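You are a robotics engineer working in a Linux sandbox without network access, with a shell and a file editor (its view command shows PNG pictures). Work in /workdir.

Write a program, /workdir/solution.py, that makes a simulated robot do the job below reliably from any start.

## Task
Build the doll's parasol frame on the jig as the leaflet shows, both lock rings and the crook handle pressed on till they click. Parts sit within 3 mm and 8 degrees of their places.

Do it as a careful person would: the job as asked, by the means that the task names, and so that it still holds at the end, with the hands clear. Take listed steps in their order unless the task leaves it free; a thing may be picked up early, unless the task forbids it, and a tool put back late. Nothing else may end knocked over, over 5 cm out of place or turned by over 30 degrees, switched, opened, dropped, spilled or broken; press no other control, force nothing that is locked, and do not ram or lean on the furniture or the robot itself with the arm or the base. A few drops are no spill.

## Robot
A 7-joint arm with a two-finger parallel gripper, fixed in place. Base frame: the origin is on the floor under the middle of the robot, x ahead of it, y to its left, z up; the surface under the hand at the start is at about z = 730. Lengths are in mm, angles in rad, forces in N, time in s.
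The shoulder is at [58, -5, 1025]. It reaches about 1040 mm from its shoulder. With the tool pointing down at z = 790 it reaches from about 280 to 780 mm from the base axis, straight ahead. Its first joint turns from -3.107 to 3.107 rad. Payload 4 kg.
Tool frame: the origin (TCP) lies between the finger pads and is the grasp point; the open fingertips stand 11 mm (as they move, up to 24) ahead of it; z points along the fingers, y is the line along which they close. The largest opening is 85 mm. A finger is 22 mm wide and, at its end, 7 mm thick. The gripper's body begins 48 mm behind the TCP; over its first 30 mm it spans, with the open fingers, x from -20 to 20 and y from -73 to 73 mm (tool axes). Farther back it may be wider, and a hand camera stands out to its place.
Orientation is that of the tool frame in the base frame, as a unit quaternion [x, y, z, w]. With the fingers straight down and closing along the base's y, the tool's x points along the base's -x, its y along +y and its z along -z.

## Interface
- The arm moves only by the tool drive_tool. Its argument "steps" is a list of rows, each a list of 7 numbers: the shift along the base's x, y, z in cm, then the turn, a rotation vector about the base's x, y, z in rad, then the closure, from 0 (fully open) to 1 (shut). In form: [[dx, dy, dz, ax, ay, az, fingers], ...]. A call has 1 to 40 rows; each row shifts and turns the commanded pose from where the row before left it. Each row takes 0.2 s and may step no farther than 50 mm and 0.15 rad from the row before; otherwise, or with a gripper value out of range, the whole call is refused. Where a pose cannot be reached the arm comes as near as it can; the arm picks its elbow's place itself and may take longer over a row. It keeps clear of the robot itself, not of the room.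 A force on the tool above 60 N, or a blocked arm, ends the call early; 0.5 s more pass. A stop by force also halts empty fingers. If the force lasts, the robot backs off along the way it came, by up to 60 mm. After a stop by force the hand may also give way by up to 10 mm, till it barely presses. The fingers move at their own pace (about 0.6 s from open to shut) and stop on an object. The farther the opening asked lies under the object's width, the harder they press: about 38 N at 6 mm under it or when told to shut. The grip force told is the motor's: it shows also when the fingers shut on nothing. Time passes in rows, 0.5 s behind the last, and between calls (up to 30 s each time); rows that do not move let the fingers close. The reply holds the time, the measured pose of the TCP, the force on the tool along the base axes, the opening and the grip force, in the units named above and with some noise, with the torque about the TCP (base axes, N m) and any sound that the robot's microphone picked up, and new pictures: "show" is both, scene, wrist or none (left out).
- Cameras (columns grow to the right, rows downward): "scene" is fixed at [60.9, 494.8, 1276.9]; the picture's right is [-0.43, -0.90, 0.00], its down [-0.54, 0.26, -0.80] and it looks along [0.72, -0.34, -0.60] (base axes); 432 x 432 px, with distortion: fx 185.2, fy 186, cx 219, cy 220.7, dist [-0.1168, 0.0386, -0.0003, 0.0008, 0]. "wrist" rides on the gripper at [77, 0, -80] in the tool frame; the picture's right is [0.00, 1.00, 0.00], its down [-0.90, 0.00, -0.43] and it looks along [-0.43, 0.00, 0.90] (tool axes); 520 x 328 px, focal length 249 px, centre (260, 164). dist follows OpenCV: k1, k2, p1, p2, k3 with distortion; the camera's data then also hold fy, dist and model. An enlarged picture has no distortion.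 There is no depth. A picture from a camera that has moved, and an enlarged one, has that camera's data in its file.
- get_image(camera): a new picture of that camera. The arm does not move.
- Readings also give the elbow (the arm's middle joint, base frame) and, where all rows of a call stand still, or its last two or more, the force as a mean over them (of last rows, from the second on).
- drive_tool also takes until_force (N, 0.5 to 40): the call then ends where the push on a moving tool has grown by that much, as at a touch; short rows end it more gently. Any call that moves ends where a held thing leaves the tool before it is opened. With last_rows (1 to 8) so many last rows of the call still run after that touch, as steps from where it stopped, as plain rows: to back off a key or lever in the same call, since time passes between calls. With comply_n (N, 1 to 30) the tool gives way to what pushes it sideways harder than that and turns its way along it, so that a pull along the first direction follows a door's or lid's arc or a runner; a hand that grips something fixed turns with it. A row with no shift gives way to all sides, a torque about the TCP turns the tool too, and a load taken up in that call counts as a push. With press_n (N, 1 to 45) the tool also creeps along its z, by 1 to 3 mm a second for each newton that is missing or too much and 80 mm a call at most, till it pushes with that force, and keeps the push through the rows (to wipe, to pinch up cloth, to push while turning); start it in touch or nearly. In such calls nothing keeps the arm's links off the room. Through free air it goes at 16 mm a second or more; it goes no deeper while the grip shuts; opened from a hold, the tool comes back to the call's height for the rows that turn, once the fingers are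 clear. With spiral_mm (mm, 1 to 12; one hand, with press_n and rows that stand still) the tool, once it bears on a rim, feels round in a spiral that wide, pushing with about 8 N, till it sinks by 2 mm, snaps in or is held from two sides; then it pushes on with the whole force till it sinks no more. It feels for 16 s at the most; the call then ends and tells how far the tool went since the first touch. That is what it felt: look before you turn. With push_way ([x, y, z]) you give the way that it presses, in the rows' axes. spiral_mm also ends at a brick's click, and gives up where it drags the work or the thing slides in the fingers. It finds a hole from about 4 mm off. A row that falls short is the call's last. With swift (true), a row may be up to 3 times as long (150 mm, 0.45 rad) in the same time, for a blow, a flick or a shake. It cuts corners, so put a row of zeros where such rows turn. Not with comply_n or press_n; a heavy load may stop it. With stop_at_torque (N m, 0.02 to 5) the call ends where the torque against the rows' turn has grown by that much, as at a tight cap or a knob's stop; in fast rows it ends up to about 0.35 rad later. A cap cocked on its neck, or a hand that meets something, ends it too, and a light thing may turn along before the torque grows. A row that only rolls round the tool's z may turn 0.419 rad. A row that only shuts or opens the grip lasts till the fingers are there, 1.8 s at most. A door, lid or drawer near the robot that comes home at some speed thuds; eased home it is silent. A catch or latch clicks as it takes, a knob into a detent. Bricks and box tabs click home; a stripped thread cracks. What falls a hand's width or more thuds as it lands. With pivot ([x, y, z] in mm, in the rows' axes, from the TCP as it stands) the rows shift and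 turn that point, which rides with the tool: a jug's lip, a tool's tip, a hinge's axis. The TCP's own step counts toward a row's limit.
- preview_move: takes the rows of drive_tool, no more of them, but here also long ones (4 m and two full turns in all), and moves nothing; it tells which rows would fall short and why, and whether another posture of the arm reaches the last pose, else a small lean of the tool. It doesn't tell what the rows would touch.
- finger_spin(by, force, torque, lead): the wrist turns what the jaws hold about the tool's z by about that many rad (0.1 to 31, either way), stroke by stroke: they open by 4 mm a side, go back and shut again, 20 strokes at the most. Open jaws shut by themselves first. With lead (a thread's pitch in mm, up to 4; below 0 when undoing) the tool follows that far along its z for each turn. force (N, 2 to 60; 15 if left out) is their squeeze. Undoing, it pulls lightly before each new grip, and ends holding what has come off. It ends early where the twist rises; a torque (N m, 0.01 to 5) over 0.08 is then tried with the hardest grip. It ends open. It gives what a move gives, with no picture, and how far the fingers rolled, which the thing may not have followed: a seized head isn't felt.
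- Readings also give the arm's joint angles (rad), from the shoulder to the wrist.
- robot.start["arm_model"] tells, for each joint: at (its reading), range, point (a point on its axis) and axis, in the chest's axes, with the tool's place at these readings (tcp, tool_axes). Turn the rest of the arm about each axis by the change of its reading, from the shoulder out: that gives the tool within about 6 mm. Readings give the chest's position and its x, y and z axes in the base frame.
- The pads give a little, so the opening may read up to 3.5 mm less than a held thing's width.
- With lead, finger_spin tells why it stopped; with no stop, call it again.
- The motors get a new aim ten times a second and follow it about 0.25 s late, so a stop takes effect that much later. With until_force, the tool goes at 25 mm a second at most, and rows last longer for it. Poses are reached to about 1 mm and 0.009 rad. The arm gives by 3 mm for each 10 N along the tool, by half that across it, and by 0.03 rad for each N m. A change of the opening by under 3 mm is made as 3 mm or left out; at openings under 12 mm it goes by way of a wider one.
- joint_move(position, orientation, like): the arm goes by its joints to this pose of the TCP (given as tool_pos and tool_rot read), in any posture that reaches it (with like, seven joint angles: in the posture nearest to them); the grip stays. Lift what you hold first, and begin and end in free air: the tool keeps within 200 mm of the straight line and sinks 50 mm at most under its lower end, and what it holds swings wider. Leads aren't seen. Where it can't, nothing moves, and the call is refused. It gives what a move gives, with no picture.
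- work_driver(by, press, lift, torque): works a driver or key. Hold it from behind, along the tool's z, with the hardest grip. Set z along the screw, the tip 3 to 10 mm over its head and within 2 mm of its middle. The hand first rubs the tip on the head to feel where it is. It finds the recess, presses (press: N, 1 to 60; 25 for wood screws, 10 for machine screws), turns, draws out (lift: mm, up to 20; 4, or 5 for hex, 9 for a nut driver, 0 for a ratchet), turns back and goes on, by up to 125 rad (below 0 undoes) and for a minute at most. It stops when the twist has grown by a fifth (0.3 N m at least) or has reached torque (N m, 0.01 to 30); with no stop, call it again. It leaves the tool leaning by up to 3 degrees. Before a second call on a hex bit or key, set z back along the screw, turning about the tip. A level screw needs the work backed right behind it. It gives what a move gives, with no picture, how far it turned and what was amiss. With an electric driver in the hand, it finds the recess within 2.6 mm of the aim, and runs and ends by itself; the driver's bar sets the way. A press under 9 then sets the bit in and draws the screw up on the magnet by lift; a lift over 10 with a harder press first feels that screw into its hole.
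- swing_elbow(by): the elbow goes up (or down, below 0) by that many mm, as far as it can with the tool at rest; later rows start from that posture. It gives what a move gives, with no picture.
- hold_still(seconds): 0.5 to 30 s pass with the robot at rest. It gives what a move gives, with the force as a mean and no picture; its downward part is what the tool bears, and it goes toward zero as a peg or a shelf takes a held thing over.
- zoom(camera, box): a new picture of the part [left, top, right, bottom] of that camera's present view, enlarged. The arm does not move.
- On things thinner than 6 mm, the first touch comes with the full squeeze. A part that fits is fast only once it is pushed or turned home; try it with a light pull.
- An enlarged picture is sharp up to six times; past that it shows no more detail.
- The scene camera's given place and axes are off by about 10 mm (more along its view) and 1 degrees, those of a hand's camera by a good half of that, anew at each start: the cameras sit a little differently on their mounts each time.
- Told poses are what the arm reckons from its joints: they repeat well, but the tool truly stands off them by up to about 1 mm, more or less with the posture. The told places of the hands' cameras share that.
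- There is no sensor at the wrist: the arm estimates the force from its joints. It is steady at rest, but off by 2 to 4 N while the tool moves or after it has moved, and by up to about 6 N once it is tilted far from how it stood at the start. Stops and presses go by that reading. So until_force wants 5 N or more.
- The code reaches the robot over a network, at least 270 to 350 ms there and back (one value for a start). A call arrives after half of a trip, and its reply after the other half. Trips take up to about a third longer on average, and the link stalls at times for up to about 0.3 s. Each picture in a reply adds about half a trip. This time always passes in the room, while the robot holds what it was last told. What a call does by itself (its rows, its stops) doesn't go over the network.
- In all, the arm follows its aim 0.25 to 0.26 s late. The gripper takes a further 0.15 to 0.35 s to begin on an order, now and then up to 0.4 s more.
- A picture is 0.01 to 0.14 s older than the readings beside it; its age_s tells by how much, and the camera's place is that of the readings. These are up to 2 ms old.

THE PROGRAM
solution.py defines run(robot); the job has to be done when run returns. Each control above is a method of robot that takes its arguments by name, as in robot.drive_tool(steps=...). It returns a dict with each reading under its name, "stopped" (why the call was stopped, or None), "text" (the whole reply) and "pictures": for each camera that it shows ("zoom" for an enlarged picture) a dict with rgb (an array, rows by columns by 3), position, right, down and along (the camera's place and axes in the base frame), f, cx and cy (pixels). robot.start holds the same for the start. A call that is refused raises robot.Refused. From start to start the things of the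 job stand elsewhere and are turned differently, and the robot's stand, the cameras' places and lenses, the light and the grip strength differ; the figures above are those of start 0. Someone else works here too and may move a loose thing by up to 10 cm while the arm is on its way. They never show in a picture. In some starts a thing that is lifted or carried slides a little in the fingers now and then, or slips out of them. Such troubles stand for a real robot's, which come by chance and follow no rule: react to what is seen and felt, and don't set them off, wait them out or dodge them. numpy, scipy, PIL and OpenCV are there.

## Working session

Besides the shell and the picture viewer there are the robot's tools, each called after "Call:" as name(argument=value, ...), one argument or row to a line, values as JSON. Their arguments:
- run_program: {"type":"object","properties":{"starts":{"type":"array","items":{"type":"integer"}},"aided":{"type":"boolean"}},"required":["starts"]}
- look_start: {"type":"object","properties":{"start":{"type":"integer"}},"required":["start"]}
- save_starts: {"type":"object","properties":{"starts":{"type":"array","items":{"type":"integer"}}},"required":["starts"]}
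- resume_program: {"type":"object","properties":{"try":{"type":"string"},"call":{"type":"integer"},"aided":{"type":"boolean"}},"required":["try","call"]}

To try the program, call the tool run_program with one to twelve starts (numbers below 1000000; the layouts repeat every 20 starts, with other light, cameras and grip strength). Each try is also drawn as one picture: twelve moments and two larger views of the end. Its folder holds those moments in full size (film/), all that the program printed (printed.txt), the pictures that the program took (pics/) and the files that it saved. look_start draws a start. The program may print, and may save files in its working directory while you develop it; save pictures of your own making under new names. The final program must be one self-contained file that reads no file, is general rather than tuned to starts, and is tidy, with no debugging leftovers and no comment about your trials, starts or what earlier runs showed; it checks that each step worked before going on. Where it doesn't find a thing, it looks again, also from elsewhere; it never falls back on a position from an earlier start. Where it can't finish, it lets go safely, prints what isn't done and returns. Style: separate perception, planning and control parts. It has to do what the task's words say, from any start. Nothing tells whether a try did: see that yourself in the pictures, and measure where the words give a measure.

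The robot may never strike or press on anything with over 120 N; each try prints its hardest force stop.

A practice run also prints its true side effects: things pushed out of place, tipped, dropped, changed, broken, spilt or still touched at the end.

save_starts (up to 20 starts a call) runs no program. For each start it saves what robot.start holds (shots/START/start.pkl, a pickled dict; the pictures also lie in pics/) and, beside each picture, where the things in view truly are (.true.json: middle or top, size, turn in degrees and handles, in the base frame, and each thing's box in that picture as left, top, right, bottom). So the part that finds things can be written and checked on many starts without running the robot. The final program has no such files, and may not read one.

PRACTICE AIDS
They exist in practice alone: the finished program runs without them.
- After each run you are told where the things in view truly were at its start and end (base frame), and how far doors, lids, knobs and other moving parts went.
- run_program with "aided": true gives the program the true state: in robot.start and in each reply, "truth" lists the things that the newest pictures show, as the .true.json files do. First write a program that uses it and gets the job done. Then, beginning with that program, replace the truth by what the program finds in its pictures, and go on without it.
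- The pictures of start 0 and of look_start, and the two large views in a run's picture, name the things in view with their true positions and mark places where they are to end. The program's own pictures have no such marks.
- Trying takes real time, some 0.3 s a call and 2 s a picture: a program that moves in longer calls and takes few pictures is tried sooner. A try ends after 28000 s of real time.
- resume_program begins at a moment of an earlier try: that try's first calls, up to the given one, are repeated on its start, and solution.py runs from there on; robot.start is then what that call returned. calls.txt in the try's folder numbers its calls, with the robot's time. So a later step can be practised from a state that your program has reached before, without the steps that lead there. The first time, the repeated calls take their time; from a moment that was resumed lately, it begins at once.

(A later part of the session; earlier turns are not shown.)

```bash
cd /workdir && cat src/40_motion.py src/45_handling.py
```

```text
# ======================================================================================
# Planning: the arm's postures and its routes
# ======================================================================================

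SHOULDER = np.array([60.0, 0.0, 1024.6])
UPPER_ARM, FOREARM, HAND_LENGTH = 420.7, 314.4, 309.5
JOINT_LOW = np.array([-3.05, -0.4, -3.05, 0.035, -3.05, -2.04, -3.05])
JOINT_HIGH = np.array([3.05, 2.2, 3.05, 2.53, 3.05, 2.04, 3.05])
LINKS = ((0, 0, 0), (0, -11.8, UPPER_ARM), (0, 0, 0), (0, 12.8, FOREARM), (0, 0, 0), (0, 0, HAND_LENGTH), (0, 0, 0))
ROW_SHIFT, LOADED_ROW_SHIFT, ROW_TURN = 44.0, 25.0, 0.135
UNUSABLE = 1e3


def joint_turns(index, angles):
    """The rotations of one joint for a batch of angles, and its axis."""
    c, s, zero, one = np.cos(angles), np.sin(angles), np.zeros_like(angles), np.ones_like(angles)
    if index % 2:
        return np.stack([c, zero, s, zero, one, zero, -s, zero, c], 1).reshape(-1, 3, 3), np.array([0, 1.0, 0])
    sign = 1.0 if index == 0 else -1.0
    return np.stack([c, -sign * s, zero, sign * s, c, zero, zero, zero, one], 1).reshape(-1, 3, 3), sign * UP


def forward(joints):
    """For a batch of postures: the tool's poses, the Jacobians (m, rad) and the elbows."""
    axes, place = np.tile(np.eye(3), (len(joints), 1, 1)), np.tile(SHOULDER, (len(joints), 1))
    hinges, places = [], []
    for index, link in enumerate(LINKS):
        turns, axis = joint_turns(index, joints[:, index])
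        hinges.append(axes @ axis)
        places.append(place)
        axes = axes @ turns
        place = place + axes @ np.array(link, float)
    hinges, places = np.stack(hinges, 1), np.stack(places, 1)
    poses = np.tile(np.eye(4), (len(joints), 1, 1))
    poses[:, :3, :3], poses[:, :3, 3] = axes * [-1, -1, 1], place
    jacobians = np.concatenate([np.cross(hinges, place[:, None] - places) / 1000, hinges], 2).transpose(0, 2, 1)
    return poses, jacobians, places[:, 3]


def wrist_of(pose):
    return pose[:3, 3] - HAND_LENGTH * pose[:3, 2]


def postures(pose):
    """Postures, elbow up, that put the tool near this pose."""
    reach = wrist_of(pose) - SHOULDER
    distance = norm(reach)
    if not 250 < distance < UPPER_ARM + FOREARM - 3:
        return np.zeros((0, 7))
    out = reach / distance
    along = (distance ** 2 + UPPER_ARM ** 2 - FOREARM ** 2) / (2 * distance)
    up = unit(UP - out * out[2])
    swivels = np.linspace(-0.9, 0.9, 13)[:, None]
    elbows = along * out + np.sqrt(UPPER_ARM ** 2 - along ** 2) * (np.cos(swivels) * up + np.sin(swivels) * np.cross(out, up))
    forwards = np.where(elbows[:, :2] @ out[:2] > -40, 1, -1)
    q1 = np.arctan2(elbows[:, 1] * forwards, elbows[:, 0] * forwards)
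    q2 = np.arccos(elbows[:, 2] / UPPER_ARM) * forwards
    axes = joint_turns(0, q1)[0] @ joint_turns(1, q2)[0]
    forearm = np.einsum("nij,ni->nj", axes, unit(reach - elbows))
    q3, q4 = np.arctan2(-forearm[:, 1], forearm[:, 0]), np.arccos(forearm[:, 2])
    axes = axes @ joint_turns(2, q3)[0] @ joint_turns(3, q4)[0]
    rest = axes.transpose(0, 2, 1) @ (pose[:3, :3] * [-1, -1, 1])
    q5, q6 = -np.arctan2(rest[:, 1, 2], rest[:, 0, 2]), np.arccos(np.clip(rest[:, 2, 2], -1, 1))
    q7 = -np.arctan2(rest[:, 2, 1], -rest[:, 2, 0])
    plain = np.c_[q1, q2, q3, q4, q5, q6, q7]
    return np.vstack([plain, np.c_[plain[:, :4], wrap(q5 + np.pi), -q6, wrap(q7 + np.pi)]])


def elbow_offset(poses, elbows):
    """How far each elbow has swung out of the upright plane through the shoulder and the wrist."""
    out = unit((poses[:, :3, 3] - HAND_LENGTH * poses[:, :3, 2] - SHOULDER)[:, :2])
    return np.abs(out[:, 0] * (elbows - SHOULDER)[:, 1] - out[:, 1] * (elbows - SHOULDER)[:, 0])


def strain(joints, poses, jacobians, elbows):
    """How near each posture is to a joint's end, to a singularity, to the robot's body or to the bench."""
    room = np.minimum(joints - JOINT_LOW, JOINT_HIGH - joints)
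    ease = np.sqrt(np.maximum(np.linalg.eigvalsh(jacobians @ jacobians.transpose(0, 2, 1))[:, 0], 1e-9))
    cost = 2 * np.sum(np.maximum(1 - room / 0.35, 0) ** 2, 1) + (0.06 / ease) ** 2
    cost += np.maximum(1 - (elbows[:, 2] - SHOULDER[2]) / 200, 0) ** 2 + (elbow_offset(poses, elbows) / 260) ** 4
    return cost + UNUSABLE * ((room.min(1) < 0.06) | (ease < 0.018) | (elbows[:, 2] < SHOULDER[2] + 30))


def track(joints, path):
    """Follows a path of poses from a batch of postures as the arm would: last postures, worst strains."""
    joints, worst = joints.copy(), np.zeros(len(joints))
    for pose in path:
        for _ in range(6):
            poses, jacobians, elbows = forward(joints)
            turns = Rotation.from_matrix(pose[:3, :3] @ poses[:, :3, :3].transpose(0, 2, 1)).as_rotvec()
            errors = np.c_[(pose[:3, 3] - poses[:, :3, 3]) / 1000, turns]
            if np.all((norm(errors) < 0.004) | (worst >= UNUSABLE)):
                break
            damped = jacobians @ jacobians.transpose(0, 2, 1) + 1e-4 * np.eye(6)
            steps = np.einsum("nij,ni->nj", jacobians, np.linalg.solve(damped, errors[..., None])[..., 0])
            joints += steps * np.minimum(1, 0.3 / np.maximum(np.abs(steps).max(1, keepdims=True), 1e-9))
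        worst = np.maximum(worst, strain(joints, poses, jacobians, elbows) + UNUSABLE * (norm(errors) > 0.006))
        if worst.min() >= UNUSABLE:
            break
    return joints, worst


def side_and_slant(pose):
    """Splits a tool's orientation into its camera's bearing and a slant away from straight down."""
    upright = swing(pose[:3, 2], -UP) @ pose
    return yaw_of(upright), rotation_vector(inverse(upright) @ pose)


def blend(start, end, parts, long_way=False, bow=0.0):
    """Poses between two tool poses. The tool turns about the vertical the short or the long way round,
    and its path bows out to the left by that much."""
    (side0, slant0), (side1, slant1) = side_and_slant(start), side_and_slant(end)
    sweep, chord = wrap(side1 - side0), end[:3, 3] - start[:3, 3]
    sweep -= long_way * 2 * np.pi * np.sign(sweep)
    aside = bow * unit(np.cross(UP, chord))
    return [shift(*(start[:3, 3] + part * chord + 4 * part * (1 - part) * aside)) @ tool_axes(side0 + part * sweep)
            @ turn(slant0 + part * (slant1 - slant0)) for part in parts]


def stretch(start, end, row_shift=ROW_SHIFT, long_way=False, bow=0.0, eased=True):
    """The poses of the rows from one pose to another, starting and ending gently."""
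    probe = blend(start, end, (0, 0.02, 0.5, 0.52, 0.98, 1), long_way, bow)
    full = max(50 * np.max([np.divide(gap(a, b), (row_shift, ROW_TURN)) for a, b in zip(probe[::2], probe[1::2])]), 0.01)
    count = int(np.ceil(full + 1.5 * eased))
    speeds = np.minimum(1, (np.minimum(np.arange(count), np.arange(count)[::-1]) + 1) / 2.5) if eased else np.ones(count)
    while speeds.max() * full > speeds.sum():
        speeds = np.insert(speeds, len(speeds) // 2, speeds.max())
    return blend(start, end, np.cumsum(speeds) / speeds.sum(), long_way, bow)


def along(path, step):
    """Poses, so far apart at most, along a straight path on which the tool doesn't turn."""
    chord = path[-1][:3, 3] - path[0][:3, 3]
    return [shift(*(part * chord)) @ path[0] for part in np.linspace(0, 1, int(np.ceil(norm(chord) / step)) + 1)]


def surface_points(shape, spacing=4.0):
    """Points along a shape's edges and round sides."""
    edges = np.concatenate([shape.outline(eye) for eye in np.diag([1e4, 1e4, 1e4])[:1 + bool(len(shape.barrels))]])
    points = [np.linspace(a, b, int(norm(b - a) / spacing) + 2) for a, b in edges]
    points = np.vstack([*points, shape.corners])
    return points[np.unique(np.round(points / (0.6 * spacing)), axis=0, return_index=True)[1]]


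@functools.cache
def skin(shape):
    return surface_points(shape)


class Obstacles:
    """The table and the things on it, as the hand and its load must keep clear of them."""

    def __init__(self, bodies):
        self.bodies = list(bodies)
        self.points = np.vstack([np.zeros((0, 3))] + [apply(body.pose, skin(body.shape)) for body in self.bodies])
        self.boxes = [apply(body.pose, body.shape.corners) for body in self.bodies]
        self.boxes = [(corners.min(0), corners.max(0)) for corners in self.boxes]

    def room(self, shape, pose, limit=20.0):
        """How far a shape at this pose stays from everything, up to the limit."""
        corners = apply(pose, shape.corners)
        low, high = corners.min(0) - limit, corners.max(0) + limit
        room = min(limit, corners[:, 2].min() - TABLE_Z)
        near = self.points[np.all((self.points > low) & (self.points < high), 1)]
        if len(near):
            room = min(room, shape.clearance(apply(inverse(pose), near), limit).min())
        for body, (start, end) in zip(self.bodies, self.boxes):
            inside = corners[np.all((corners > start - limit) & (corners < end + limit), 1)]
            if len(inside):
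                room = min(room, body.shape.clearance(apply(inverse(body.pose), inside), limit).min())
        return room

    def room_on(self, path, carried, limit=20.0, give_up=-np.inf):
        """The least room along a path of tool poses for the bodies that ride with the tool."""
        least = limit
        for pose, body in itertools.product(path, carried):
            least = min(least, self.room(body.shape, pose @ body.pose, least))
            if least < give_up:
                break
        return least


def hand_bodies(opening):
    """The pads and the rest of the hand."""
    return [Body(shape(round(opening)), np.eye(4), in_hand=True) for shape in (pads_shape, bulk_shape)]


def work_strain(work):
    """The least strain with which any posture gets through these tool poses."""
    starts = postures(work[0])
    return track(starts, along(work, 60))[1].min() if len(starts) else UNUSABLE


def lifted(pose, height, upright):
    """The pose raised to this height, set upright if wanted, and drawn in or out where the arm needs that."""
    if height <= pose[2, 3] and not upright:
        return pose
    pose = raised(pose, max(height - pose[2, 3], 0))
    if upright:
        pose = shift(*pose[:3, 3]) @ tool_axes(side_and_slant(pose)[0])
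    reach = wrist_of(pose) - SHOULDER
    flat = np.clip(norm(reach[:2]), 230, np.sqrt(max(700 ** 2 - reach[2] ** 2, 230 ** 2)))
    return shift(*(unit(reach[:2]) * flat - reach[:2])) @ pose


@dataclass
class Route:
    """Rows to drive, then (if the posture has to change) a move by the joints, then more rows."""
    first: list
    swap: tuple = None
    last: list = field(default_factory=list)


def plan_route(start, joints, work, obstacles, carried):
    """A free route to the first of the poses `work` that ends in a posture fit for them all."""
    goal, job, now = work[0], along(work, 60), np.array([joints], float)
    least, lowest = work_strain(work), max(start[2, 3], goal[2, 3])
    bearable = max(12.0, track(now, [start])[1][0] + 2)
    heights = [lowest] + [h for h in TABLE_Z + np.array([90, 130, 180, 240, 290, 340]) if h > lowest + 15]
    loaded = any(isinstance(body, Part) for body in carried)

    def free(first, second, *manner):
        needed = min(12.0, max(0.7 * obstacles.room_on([pose for pose in (first, second) if pose is start or pose is goal],
                                                       carried), 0.5))
        return obstacles.room_on(stretch(first, second, 14, *manner, eased=False), carried, needed + 1, needed) >= needed

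    def rows(first, second, *manner):
        return stretch(first, second, LOADED_ROW_SHIFT if loaded else ROW_SHIFT, *manner) if max(gap(first, second)) > 1e-4 else []

    fallback = None
    for upright, height in [(False, 0), *itertools.product((False, True), heights)]:
        above, over = lifted(start, height, upright), lifted(goal, height, upright)
        bows = (0, 80, -80, 160, -160) if loaded and height < TABLE_Z + 140 else (0,)
        for bow, long_way in itertools.product(bows, (False, True)):
            path = rows(start, above) + rows(above, over, long_way, bow) + rows(over, goal)
            arrived, on_way = track(now, path)
            at_work = track(arrived, job)[1][0] if on_way[0] < bearable else UNUSABLE
            good = at_work < least + 1.2
            if good or (at_work < 6 and not fallback):
                if free(above, over, long_way, bow) and free(start, above) and free(over, goal):
                    fallback = Route(path)
                    if good:
                        return fallback
    for height, upright in itertools.product(heights, (False, True)):
        above, over = lifted(start, height, upright), lifted(goal, height, upright)
        risen, rising = track(now, rows(start, above))
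        options = postures(over)
        if rising[0] >= bearable or not len(options):
            continue
        options = track(options, [over])[0]
        costs = track(options, [over, *rows(over, goal), *job])[1] + 0.15 * np.abs(options - risen).max(1)
        if costs.min() >= UNUSABLE or not (free(start, above) and free(over, goal)):
            continue
        for best in np.argsort(costs)[:3]:
            sweep = forward(np.linspace(risen[0], options[best], 40))[0]
            if costs[best] < UNUSABLE and obstacles.room_on(sweep, carried, 41, 40) >= 40:
                return Route(rows(start, above), (over, options[best]), rows(over, goal))
    return fallback


def way_out(pose, obstacles, carried):
    """The lowest pose straight above this one at which the hand and its load are clear of all things."""
    for height in range(0, 260, 10):
        if obstacles.room_on([raised(pose, height)], carried, 4) >= 3:
            return raised(pose, height)
    return raised(pose, 40)


# ======================================================================================
# Planning: grips, the ways to and from the parts' places, and viewpoints
# ======================================================================================

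HOVER = 38.0
STEEPEST = 62 * DEG
PAD_ROOM, BULK_ROOM = 0.6, 3.0


@dataclass
class Way:
    """How the hand takes or leaves a part that has this pose: its path down, and the posture that it needs."""
    grip: Grip
    pose: np.ndarray
    path: list
    joints: np.ndarray
    cost: float


def easiest_posture(tool, joints):
    """What it costs to hold the tool at this pose, coming from these joints, and the posture for it."""
    options = postures(tool) if tool[2, 2] < -np.cos(STEEPEST) else []
    if not len(options):
        return UNUSABLE, joints
    costs = strain(options, *forward(options)) + 0.2 * np.abs(options - joints).max(1)
    return costs.min(), options[costs.argmin()]


def crowding(obstacles, path, opening):
    """What it costs to pass this near to the things around."""
    pads, bulk = hand_bodies(opening)
    poses = along(path, 6)[::-1]
    if obstacles.room_on(poses, [pads], 2, PAD_ROOM) < PAD_ROOM:
        return UNUSABLE
    room = obstacles.room_on(poses, [bulk], 14, BULK_ROOM)
    return UNUSABLE if room < BULK_ROOM else ((14 - room) / 8) ** 2


def cheapest(ways, extra_cost):
    """The best usable way; extra_cost is slow, and is asked only about ways that may still win."""
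    best = None
    for way in sorted(ways, key=lambda way: way.cost):
        if way.cost >= (UNUSABLE if best is None else best.cost - 0.3):
            break
        way.cost += extra_cost(way)
        if way.cost < (UNUSABLE if best is None else best.cost):
            best = way
    return best


def approach(tool):
    """The path down to a grip, along the pads' faces."""
    across = tool[:3, 1]
    return [shift(*(HOVER * unit(UP - across * across[2]))) @ tool, tool]


def ways_at(poses, grip, joints, path_to):
    for pose in poses:
        tool = pose @ grip.pose
        cost, posture = easiest_posture(tool, joints)
        if cost < UNUSABLE:
            yield Way(grip, pose, path_to(tool), posture, cost + 6 * tool[2, 1] ** 2)


def way_to_leave(poses, height, grip, others, joints):
    """The best way to lower a part, held with this grip, from that height into one of the poses."""
    def extra_cost(way):
        opened = crowding(others, approach(way.path[1]), grip.opening)
        if opened >= UNUSABLE or work_strain(way.path) >= UNUSABLE:
            return UNUSABLE
        return max(opened, crowding(others, way.path, grip.width))

    return cheapest(ways_at(poses, grip, joints, lambda tool: [raised(tool, height), tool]), extra_cost)


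class Pickup:
    """The ways to take a part from among the other things, worked out as they are needed."""

    def __init__(self, part, others, joints):
        self.part, self.itself, self.others, self.joints = part, Obstacles([part]), Obstacles(others), joints
        self.grips = sorted(part.kind.grips_at(part.pose), key=lambda grip: grip.cost)
        self.way_with = functools.cache(self._way_with)

    def _way_with(self, grip):
        def extra_cost(way):
            opened = crowding(self.others, way.path, grip.opening)
            if opened >= UNUSABLE or crowding(self.itself, way.path, grip.opening) >= UNUSABLE:
                return UNUSABLE
            return max(opened, crowding(self.others, way.path[1:], grip.width)) + UNUSABLE * (work_strain(way.path) >= UNUSABLE)

        twins = self.part.kind.twins[:1 if isinstance(self.part.kind, Rod) else None]
        return cheapest(ways_at([self.part.pose @ twin for twin in twins], grip, self.joints, approach), extra_cost)

    def way_to(self, poses, height, suits=None):
        """The way to take the part, with a grip that suits, so that it can be lowered into one of the poses."""
        best, least, misses = None, UNUSABLE, 0
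        for grip in filter(suits, self.grips):
            if grip.cost > least - 1.5 or misses > 40:
                break
            if all(pose[2, :3] @ grip.pose[:3, 2] > -np.cos(STEEPEST) for pose in poses):
                continue
            take = self.way_with(grip)
            leave = take and way_to_leave(poses, height, grip, self.others, take.joints)
            misses += take is not None and leave is None and len(poses) > 2
            if leave and grip.cost + take.cost + leave.cost < least:
                best, least = take, grip.cost + take.cost + leave.cost
        return best


def free_spots(chart, things, near, radius, count=3):
    """Places on the bare table, well within reach and away from its edges and from all things."""
    bare = chart.table.copy()
    for body in things:
        bare &= ~chart.footprint(apply(body.pose, body.shape.corners))
    room = cv2.distanceTransform(bare, cv2.DIST_L2, 5) * chart.cell
    cost = np.abs(norm(chart.places - SHOULDER[:2]) - 500) + 0.15 * norm(chart.places - near[:2]) + 4 * np.maximum(radius + 45 - room, 0)
    cost[room < radius] = np.inf
    spots = []
    while len(spots) < count and np.isfinite(cost.min()):
        spots.append(np.r_[chart.places.reshape(-1, 2)[cost.argmin()], TABLE_Z])
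        cost[norm(chart.places - spots[-1][:2]) < 80] = np.inf
    return spots


def overhangs(rod, slabs, things):
    """Poses in which a rod lies across a slab's edge with its plain end jutting out, rolled just so far that it
    falls upright when let go. Fingers that hold that end by the rod's top and bottom have room beside the slab."""
    poses, obstacles = [], Obstacles(things)
    bed = Shape().box((-8, rod.tip + 4), (-8, 8), (2, 25))
    for fixture, body in slabs:
        for start, end in zip(fixture.patch, np.roll(fixture.patch, -1, 0)):
            for point in np.linspace(start, end, int(norm(end - start) / 10))[2:-2]:
                place = body.pose @ level_pose(point + fixture.level * UP, bearing(end - start) - np.pi / 2) @ shift(25 - rod.tip)
                if obstacles.room(bed, place, 2) > 1:
                    poses += [place @ shift(rod.middle[0]) @ rod.resting(turn_x(roll * DEG)) for roll in (40, -40, 140, -140)
                              if abs(roll) < 90 or rod.flip_height is not None]
    return poses


def resting_places(kind, chart, fixtures, things):
    """Sets of poses in which a part may be set down for a new grip, the more useful ones first.
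    Each comes with a test of the grips that suit it, if not all do."""
    spots = free_spots(chart, things, fixtures[JIG].pose[:3, 3], kind.radius + 25)
    yaws = np.arange(0, 360, 30) * DEG

    def on_table(attitudes, height=0.0):
        twins = kind.twins[::2 if kind.turns == 0 else 1]
        for spot in spots:
            yield [level_pose(spot + height * UP, yaw) @ kind.resting(attitude) @ twin
                   for yaw in yaws for attitude in attitudes for twin in twins], None

    if isinstance(kind, Rod):
        obstacles = Obstacles([thing for thing in things if isinstance(thing, Part)])
        lanes = [fixtures[RACK].pose @ place for held, place in RACK.holds if held is kind]
        lanes = [lane for lane in lanes if obstacles.room(kind.shape, lane, 5) > 4]
        for lane in sorted(lanes, key=lambda lane: norm(lane[:2, 3] - SHOULDER[:2]))[:3]:
            yield [lane @ twin for twin in kind.twins], lambda grip: grip.settled is None
        yield from on_table([np.eye(4)])
        slabs = [(fixture, fixtures[fixture]) for fixture in (BOARD, RACK)]
        yield overhangs(kind, slabs, things), lambda grip: grip.pose[0, 3] > kind.tip - 25
        yield from on_table([turn_x(roll * DEG) for roll in (90, -90, 135, -135)], 3.0)
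    else:
        yield from on_table([np.eye(4)] if kind is not CROOK else [])
        yield from on_table([swing(heading(spin), UP) for spin in ((0, SIXTH / 2) if kind.turns != 1 else (np.pi / 2, -np.pi / 2))])


def viewpoint(point, distance, side, elevation):
    """The tool's pose that shows the point from that side, a little above the fingers."""
    eye = point + distance * (heading(side) * np.cos(elevation) + UP * np.sin(elevation))
    axes = tool_axes(side, 76 * DEG - elevation)
    return shift(*(eye - apply(axes, NOMINAL_MOUNT[:3, 3]))) @ axes


def plan_view(point, distance, elevation, obstacles, joints, carried, side=None, avoid=()):
    """A free viewpoint that the arm gets to easily: near the given side, and away from the sides to avoid."""
    ways = []
    for azimuth, slant in itertools.product(np.arange(0, 360, 15) * DEG, (0, 15, -15)):
        tool = viewpoint(point, distance, azimuth, elevation + slant * DEG)
        cost, posture = easiest_posture(tool, joints)
        cost += abs(slant) / 15 + sum(6 * max(0, 1 - abs(wrap(azimuth - other)) / 1.5) for other in avoid)
        ways.append(Way(None, tool, [tool], posture, cost + (0 if side is None else 4 * wrap(azimuth - side) ** 2)))

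    def extra_cost(way):
        eye = apply(way.pose, NOMINAL_MOUNT[:3, 3])
        sight = point + np.linspace(0.2, 1, 25)[:, None] * (eye - point)
        blocked = any(body.shape.clearance(apply(inverse(body.pose), sight), 15).min() < 12 for body in obstacles.bodies)
        return 1.5 * blocked + UNUSABLE * (obstacles.room_on(way.path, carried, 21, 20) < 20)

    best = cheapest(ways, extra_cost)
    return best and best.pose
```

```bash
cd /workdir && cat src/50_arm.py src/55_scout.py
```

```text
# ======================================================================================
# Control: the arm, its gripper and its camera
# ======================================================================================

class Setback(Exception):
    """A step did not go as planned; it may be tried again."""


class Impasse(Exception):
    """The job can't go on."""


class Arm:
    def __init__(self, robot):
        self.robot = robot
        self.lens = Lens()
        self.asked_opening = MAX_OPENING
        self.sounds = []
        self._note(robot.start)
        self.aim = self.pose
        self.lens.note(self.pose, robot.start["pictures"]["wrist"])

    def _note(self, reply):
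        self.reply = reply
        self.pose = shift(*reply["tool_pos"])
        self.pose[:3, :3] = Rotation.from_quat(reply["tool_rot"]).as_matrix()
        self.joints = np.array(reply["joint angles"], float)
        self.opening = float(reply["width"])
        self.sounds += [line for line in reply.get("text", "").splitlines() if line.startswith("heard")]

    @property
    def clicked(self):
        return any("snap" in sound or "click" in sound for sound in self.sounds)

    def drive(self, path, **options):
        """Drives a row to each pose of the path. Returns why it stopped short, if it did."""
        closure = float(1 - self.asked_opening / MAX_OPENING)
        for first in range(0, len(path), 40):
            rows, last = [], self.aim
            for pose in path[first:first + 40]:
                turning = rotation_vector(pose[:3, :3] @ last[:3, :3].T)
                rows.append([*map(float, (pose[:3, 3] - last[:3, 3]) / 10), *map(float, turning), closure])
                last = pose
            self._note(self.robot.drive_tool(steps=rows, **options))
            if self.reply["stopped"] or "out of reach" in self.reply["text"]:
                self.aim = self.pose
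                return self.reply["stopped"] or "out of reach"
            self.aim = last
        return None

    def move(self, goal, row_shift=ROW_SHIFT):
        """Goes straight to a pose through free air."""
        stopped = self.drive(stretch(self.aim, goal, row_shift))
        if stopped:
            raise Setback(f"the arm stopped on its way: {stopped}")

    def follow(self, route):
        stopped = self.drive(route.first)
        if route.swap and not stopped:
            pose, like = route.swap
            quaternion = Rotation.from_matrix(pose[:3, :3]).as_quat()
            try:
                self._note(self.robot.joint_move(position=pose[:3, 3].tolist(), orientation=quaternion.tolist(),
                                                 like=like.tolist()))
            except self.robot.Refused as refusal:
                raise Setback(f"the arm can't change its posture: {refusal}") from None
            stopped = self.reply["stopped"]
            self.aim = self.pose if stopped else pose
            stopped = stopped or self.drive(route.last)
        if stopped:
            raise Setback(f"the arm stopped on its way: {stopped}")

    def centre_elbow(self, allowed):
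        """Swings the elbow up if it stands farther out to a side than allowed."""
        if elbow_offset(*forward(self.joints[None])[::2])[0] > allowed:
            self._note(self.robot.swing_elbow(by=300))

    def ask_opening(self, opening):
        """Has the fingers go to this opening during the next rows."""
        self.asked_opening = min(opening, MAX_OPENING)

    def set_opening(self, opening):
        self.ask_opening(opening)
        self.drive([self.aim])

    def picture(self, points=None, margin=6.0):
        """A picture from the hand's camera, enlarged to show these points with a margin (mm) round them."""
        box = None if points is None else self._box(np.atleast_2d(points), margin)
        reply = self.robot.get_image(camera="wrist") if box is None else self.robot.zoom(camera="wrist", box=box)
        picture = reply["pictures"]["wrist" if box is None else "zoom"]
        self.lens.note(self.pose, picture)
        view = View(picture, self.lens, self.opening)
        drift = twist_between(self.aim, view.tool)
        if norm(drift[:3]) < 3:
            self.aim = nudged(self.aim, 0.5 * drift)
        return view

    def _box(self, points, margin):
        whole = self.robot.start["pictures"]["wrist"]
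        size = np.array(whole["rgb"].shape[1::-1], float)
        local = apply(inverse(self.aim @ self.lens.told @ self.lens.pose), points)
        depth = np.maximum(local[:, 2:], 30)
        pixels = [whole["cx"], whole["cy"]] + whole["f"] * local[:, :2] / depth
        low = np.clip((pixels - margin * whole["f"] / depth).min(0), 0, size)
        high = np.clip((pixels + margin * whole["f"] / depth).max(0), 0, size)
        share = max(((high - low) / size).max() / 1.1, 1 / 6.6)
        if share > 0.85:
            return None
        corner = np.clip((low + high - share * size) / 2, 0, (1 - share) * size)
        return [int(value) for value in (*corner, *(corner + share * size))]


# ======================================================================================
# Control: looking round
# ======================================================================================

KIT = {NOTCH: 1, RUNNER: 1, CUP: 1, RING: 2, SLEEVE: 1, COLLAR: 1, CROOK: 1, RIB: 6, STRETCHER: 6}
WORKSPACE = (np.array([300.0, 200.0]), 850, 5)
SEATED_SLACK = (1, 1, 1.5, 0.02, 0.02, 0.06)


class Scout:
    """Moves the hand's camera about, and keeps what is known of the things."""

    def __init__(self, arm):
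        self.arm = arm
        self.fixtures, self.parts = {}, []
        self.chart = None
        self.done = {}

    @property
    def held(self):
        return next((part for part in self.parts if part.in_hand), None)

    @property
    def jig(self):
        return self.fixtures[JIG]

    def things(self, without=None):
        return [body for body in [*self.fixtures.values(), *self.parts] if body is not without and not body.in_hand]

    def carried(self):
        opening = self.arm.opening if self.held else max(self.arm.opening, self.arm.asked_opening)
        return hand_bodies(opening) + [self.held] * (self.held is not None)

    def travel(self, work):
        """Goes round all known things to the first of these tool poses, in a posture fit for them all."""
        arm, obstacles = self.arm, Obstacles(self.things())
        for allowed, rise in ((130, 0), (30, 0), (30, 60)):
            clear = raised(way_out(arm.aim, obstacles, self.carried()), rise)
            if clear[2, 3] > arm.aim[2, 3] + 1:
                arm.move(clear, 10)
            arm.centre_elbow(allowed)
            route = plan_route(arm.aim, arm.joints, work, obstacles, self.carried())
            if route:
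                return arm.follow(route)
        raise Setback("there is no free route")

    def look(self, points, distance, elevation, side=None, avoid=(), margin=6.0):
        """Goes to see the points from a free viewpoint."""
        points = np.atleast_2d(points)
        middle = (points.min(0) + points.max(0)) / 2
        pose = plan_view(middle, distance, elevation, Obstacles(self.things()), self.arm.joints, self.carried(), side, avoid)
        if pose is None:
            raise Setback("there is no free viewpoint")
        self.travel([pose])
        return self.arm.picture(points, margin)

    def look_round(self, points, distance, elevations, margin, shunned=()):
        """Views of the points from different sides, and if possible not from the shunned ones."""
        views, middle = [], np.atleast_2d(points).mean(0)
        for elevation in elevations:
            taken = [bearing(view.eye - middle) for view in views]
            views.append(self.look(points, distance, elevation * DEG, avoid=[*taken, *shunned], margin=margin))
        return views

    def overview(self, attempt):
        """Charts the table from a fan of high viewpoints; each attempt has other ones."""
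        if not self.held:
            self.arm.ask_opening(MAX_OPENING)
        wider, radius = 12 * (attempt % 4), (540, 470, 600)[attempt % 3]
        sides = np.arange(-42 - wider, 110 + wider, 25) * DEG
        if self.chart is not None and JIG in self.fixtures:
            table = self.chart.places[self.chart.table > 0]
            sides = [side for side in sides if norm(table - 600 * heading(side)[:2]).min() < 60]
        if bearing(self.arm.aim[:3, 3]) > np.mean(sides):
            sides = sides[::-1]
        views = []
        for side in sides:
            self.travel([shift(*(radius * heading(side) + (TABLE_Z + 420) * UP)) @ tool_axes(side + np.pi / 2, -25 * DEG)])
            views.append(self.arm.picture())
        self.arm.lens.balance(views)
        self.chart = Chart(views, *WORKSPACE)

    def survey(self):
        """Finds the fixtures and all parts."""
        for attempt in range(4):
            self.overview(attempt)
            found = {fixture: self.chart.find_fixture(fixture) for fixture in FIXTURES}
            found = {fixture: Body(fixture.shape, pose) for fixture, (score, pose) in found.items() if score > 0.45}
            if len(found) == len(FIXTURES) or (attempt and {JIG, BOARD, RACK} <= set(found)):
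                break
        else:
            raise Impasse("the jig, the board or the rack is nowhere to be seen")
        self.fixtures, self.parts = found, []
        views = self.calibrate()
        for fixture in (BOARD, RACK):
            views.append(self.measure(fixture))
            self.parts += [Part(kind.shape, found[fixture].pose @ place, kind=kind) for kind, place in fixture.holds]
        if LEAFLET in found:
            found[LEAFLET].slack = (12, 20, 0, 0, 0, 0.04)
            fit(self.chart.views, [found[LEAFLET]], reach=10)
        self.jig.pose = self.jig.pose @ turn_z(SIXTH * round(wrap(yaw_of(found[BOARD].pose) - yaw_of(self.jig.pose)) / SIXTH))
        self.chart = Chart(self.chart.views + views, *WORKSPACE)
        self.search(self.chart, 2)
        self.find_missing()

    def calibrate(self):
        """Finds the jig's exact pose, and how the camera truly sits on the hand."""
        self.jig.slack, lens_slack = (6, 6, 0, 0, 0, 0.04), [6, 6, 10, 0.012, 0.012, 0.012]
        fit(self.chart.views, [self.jig], reach=7, lens_slack=lens_slack, wobble=0.4)
        centre = apply(self.jig.pose, [0, 0, 110])
        views = [self.look(centre, distance, elevation * DEG, bearing(centre) + turned, margin=200)
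                 for turned, distance, elevation in ((-2, 200, 52), (-0.9, 290, 62), (0.4, 190, 72), (1.9, 200, 48))]
        fit(views, [self.jig], reach=10, lens_slack=lens_slack, wobble=0.4)
        if self.jig.score < SEEN:
            raise Setback("the jig doesn't look as it should")
        return views

    def measure(self, fixture):
        """Finds the exact pose of the board or the rack, and which way round it stands with its load of parts."""
        body = self.fixtures[fixture]
        slab = Body(Shape().prism(fixture.patch, 0, fixture.level), body.pose, (6, 6, 0, 0, 0, 0.04))
        fit(self.chart.views, [slab], self.things(body), 6)
        loaded = Body(Shape().add(fixture.shape, np.eye(4)), slab.pose, (2, 2, 0, 0, 0, 0.01))
        for kind, place in fixture.holds:
            loaded.shape.add(kind.shape, place)
        view = self.look(apply(slab.pose, fixture.patch), 330, 80 * DEG, margin=50)
        best_fit([view], loaded, [slab.pose, slab.pose @ turn_z(np.pi)], self.things(body), 4)
        body.pose = loaded.pose
        return view

    def missing(self):
        return [kind for kind, count in KIT.items() for _ in range(count - sum(part.kind is kind for part in self.parts))]

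    def forget(self, part):
        self.parts.remove(part)
        self.done = {step: other for step, other in self.done.items() if other is not part}

    def find_missing(self, near=None):
        """Finds the parts whose places aren't known: first round a given place, then all over the table."""
        if near is not None and self.missing():
            near = np.r_[near[:2], TABLE_Z + 30]
            views = self.look_round(near, 270, (70, 66, 66), 300)
            self.review(views)
            self.search(Chart(views, near, 260, 3), 2, near)
        for attempt in range(3):
            if self.missing():
                self.overview(attempt + 1)
                self.search(self.chart, 2 + attempt, near)

    def search(self, chart, tries, near=None):
        """Looks closely at the places where the chart shows the colours of missing parts."""
        for kind in self.missing():
            known = self.parts + [body for fixture, body in self.fixtures.items() if fixture is LEAFLET]
            masks = [view.uncovered(known) * self.chart.table_in(view) for view in chart.views]
            spots = chart.spots(kind, masks)
            if near is not None:
                spots.sort(key=lambda spot: -spot[0] / (1 + (norm(spot[1][:2] - near[:2]) / 300) ** 2))
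            for _, place in spots[:tries]:
                if self.identify(kind, find_bar(kind, chart.views, masks, place) if isinstance(kind, Rod) else place[None]):
                    break

    def identify(self, kind, points):
        """Looks closely at a place or a rod's two ends; if such a part lies there, it is added to the known ones."""
        try:
            if isinstance(kind, Rod):
                ends = [bearing(points[0] - points[1]), bearing(points[1] - points[0])]
                views = self.look_round(points, 150 + 0.6 * kind.radius, (60, 60), 18, ends)
            else:
                views = self.look_round(points, 150 + 1.5 * kind.radius, (70, 64), 1.3 * kind.radius + 22)
        except Setback:
            return False
        part = locate(kind, views, points.mean(0), self.things())
        if part is None or any(other.kind is kind and apart(kind, part.pose, other.pose) < 3 for other in self.parts):
            return False
        self.parts.append(part)
        return True

    def unsecured(self):
        """The parts that a knock may shift: the loose ones, and the rods that no lock ring holds yet."""
        rings = sum(step.kind is RING for step in self.done)
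        return [part for part in self.parts if part not in self.done.values() or part.kind in (RIB, STRETCHER)[rings:]]

    def shows(self, views, part, pose):
        """Whether the views show the part in this pose. Also gives the pose in which it fits them best."""
        seen = Part(part.shape, pose, slack_for(part.kind, SEATED_SLACK), kind=part.kind)
        return judge(seen, views, self.things(part), 2) > SEEN and apart(part.kind, seen.pose, pose) < 4, seen.pose

    def review(self, views):
        """Forgets the unsecured parts that the views should show, but don't, where they are thought to be."""
        for part in self.unsecured():
            points = apply(part.pose, part.kind.paint[0][1])
            good = [view for view in views if view.scale_at(part.middle) > 0.7
                    and np.mean(view.frames(view.project(points)) & ~view.hidden(points, self.things(part))) > 0.6]
            if good and not self.shows(good, part, part.pose)[0]:
                self.forget(part)
```

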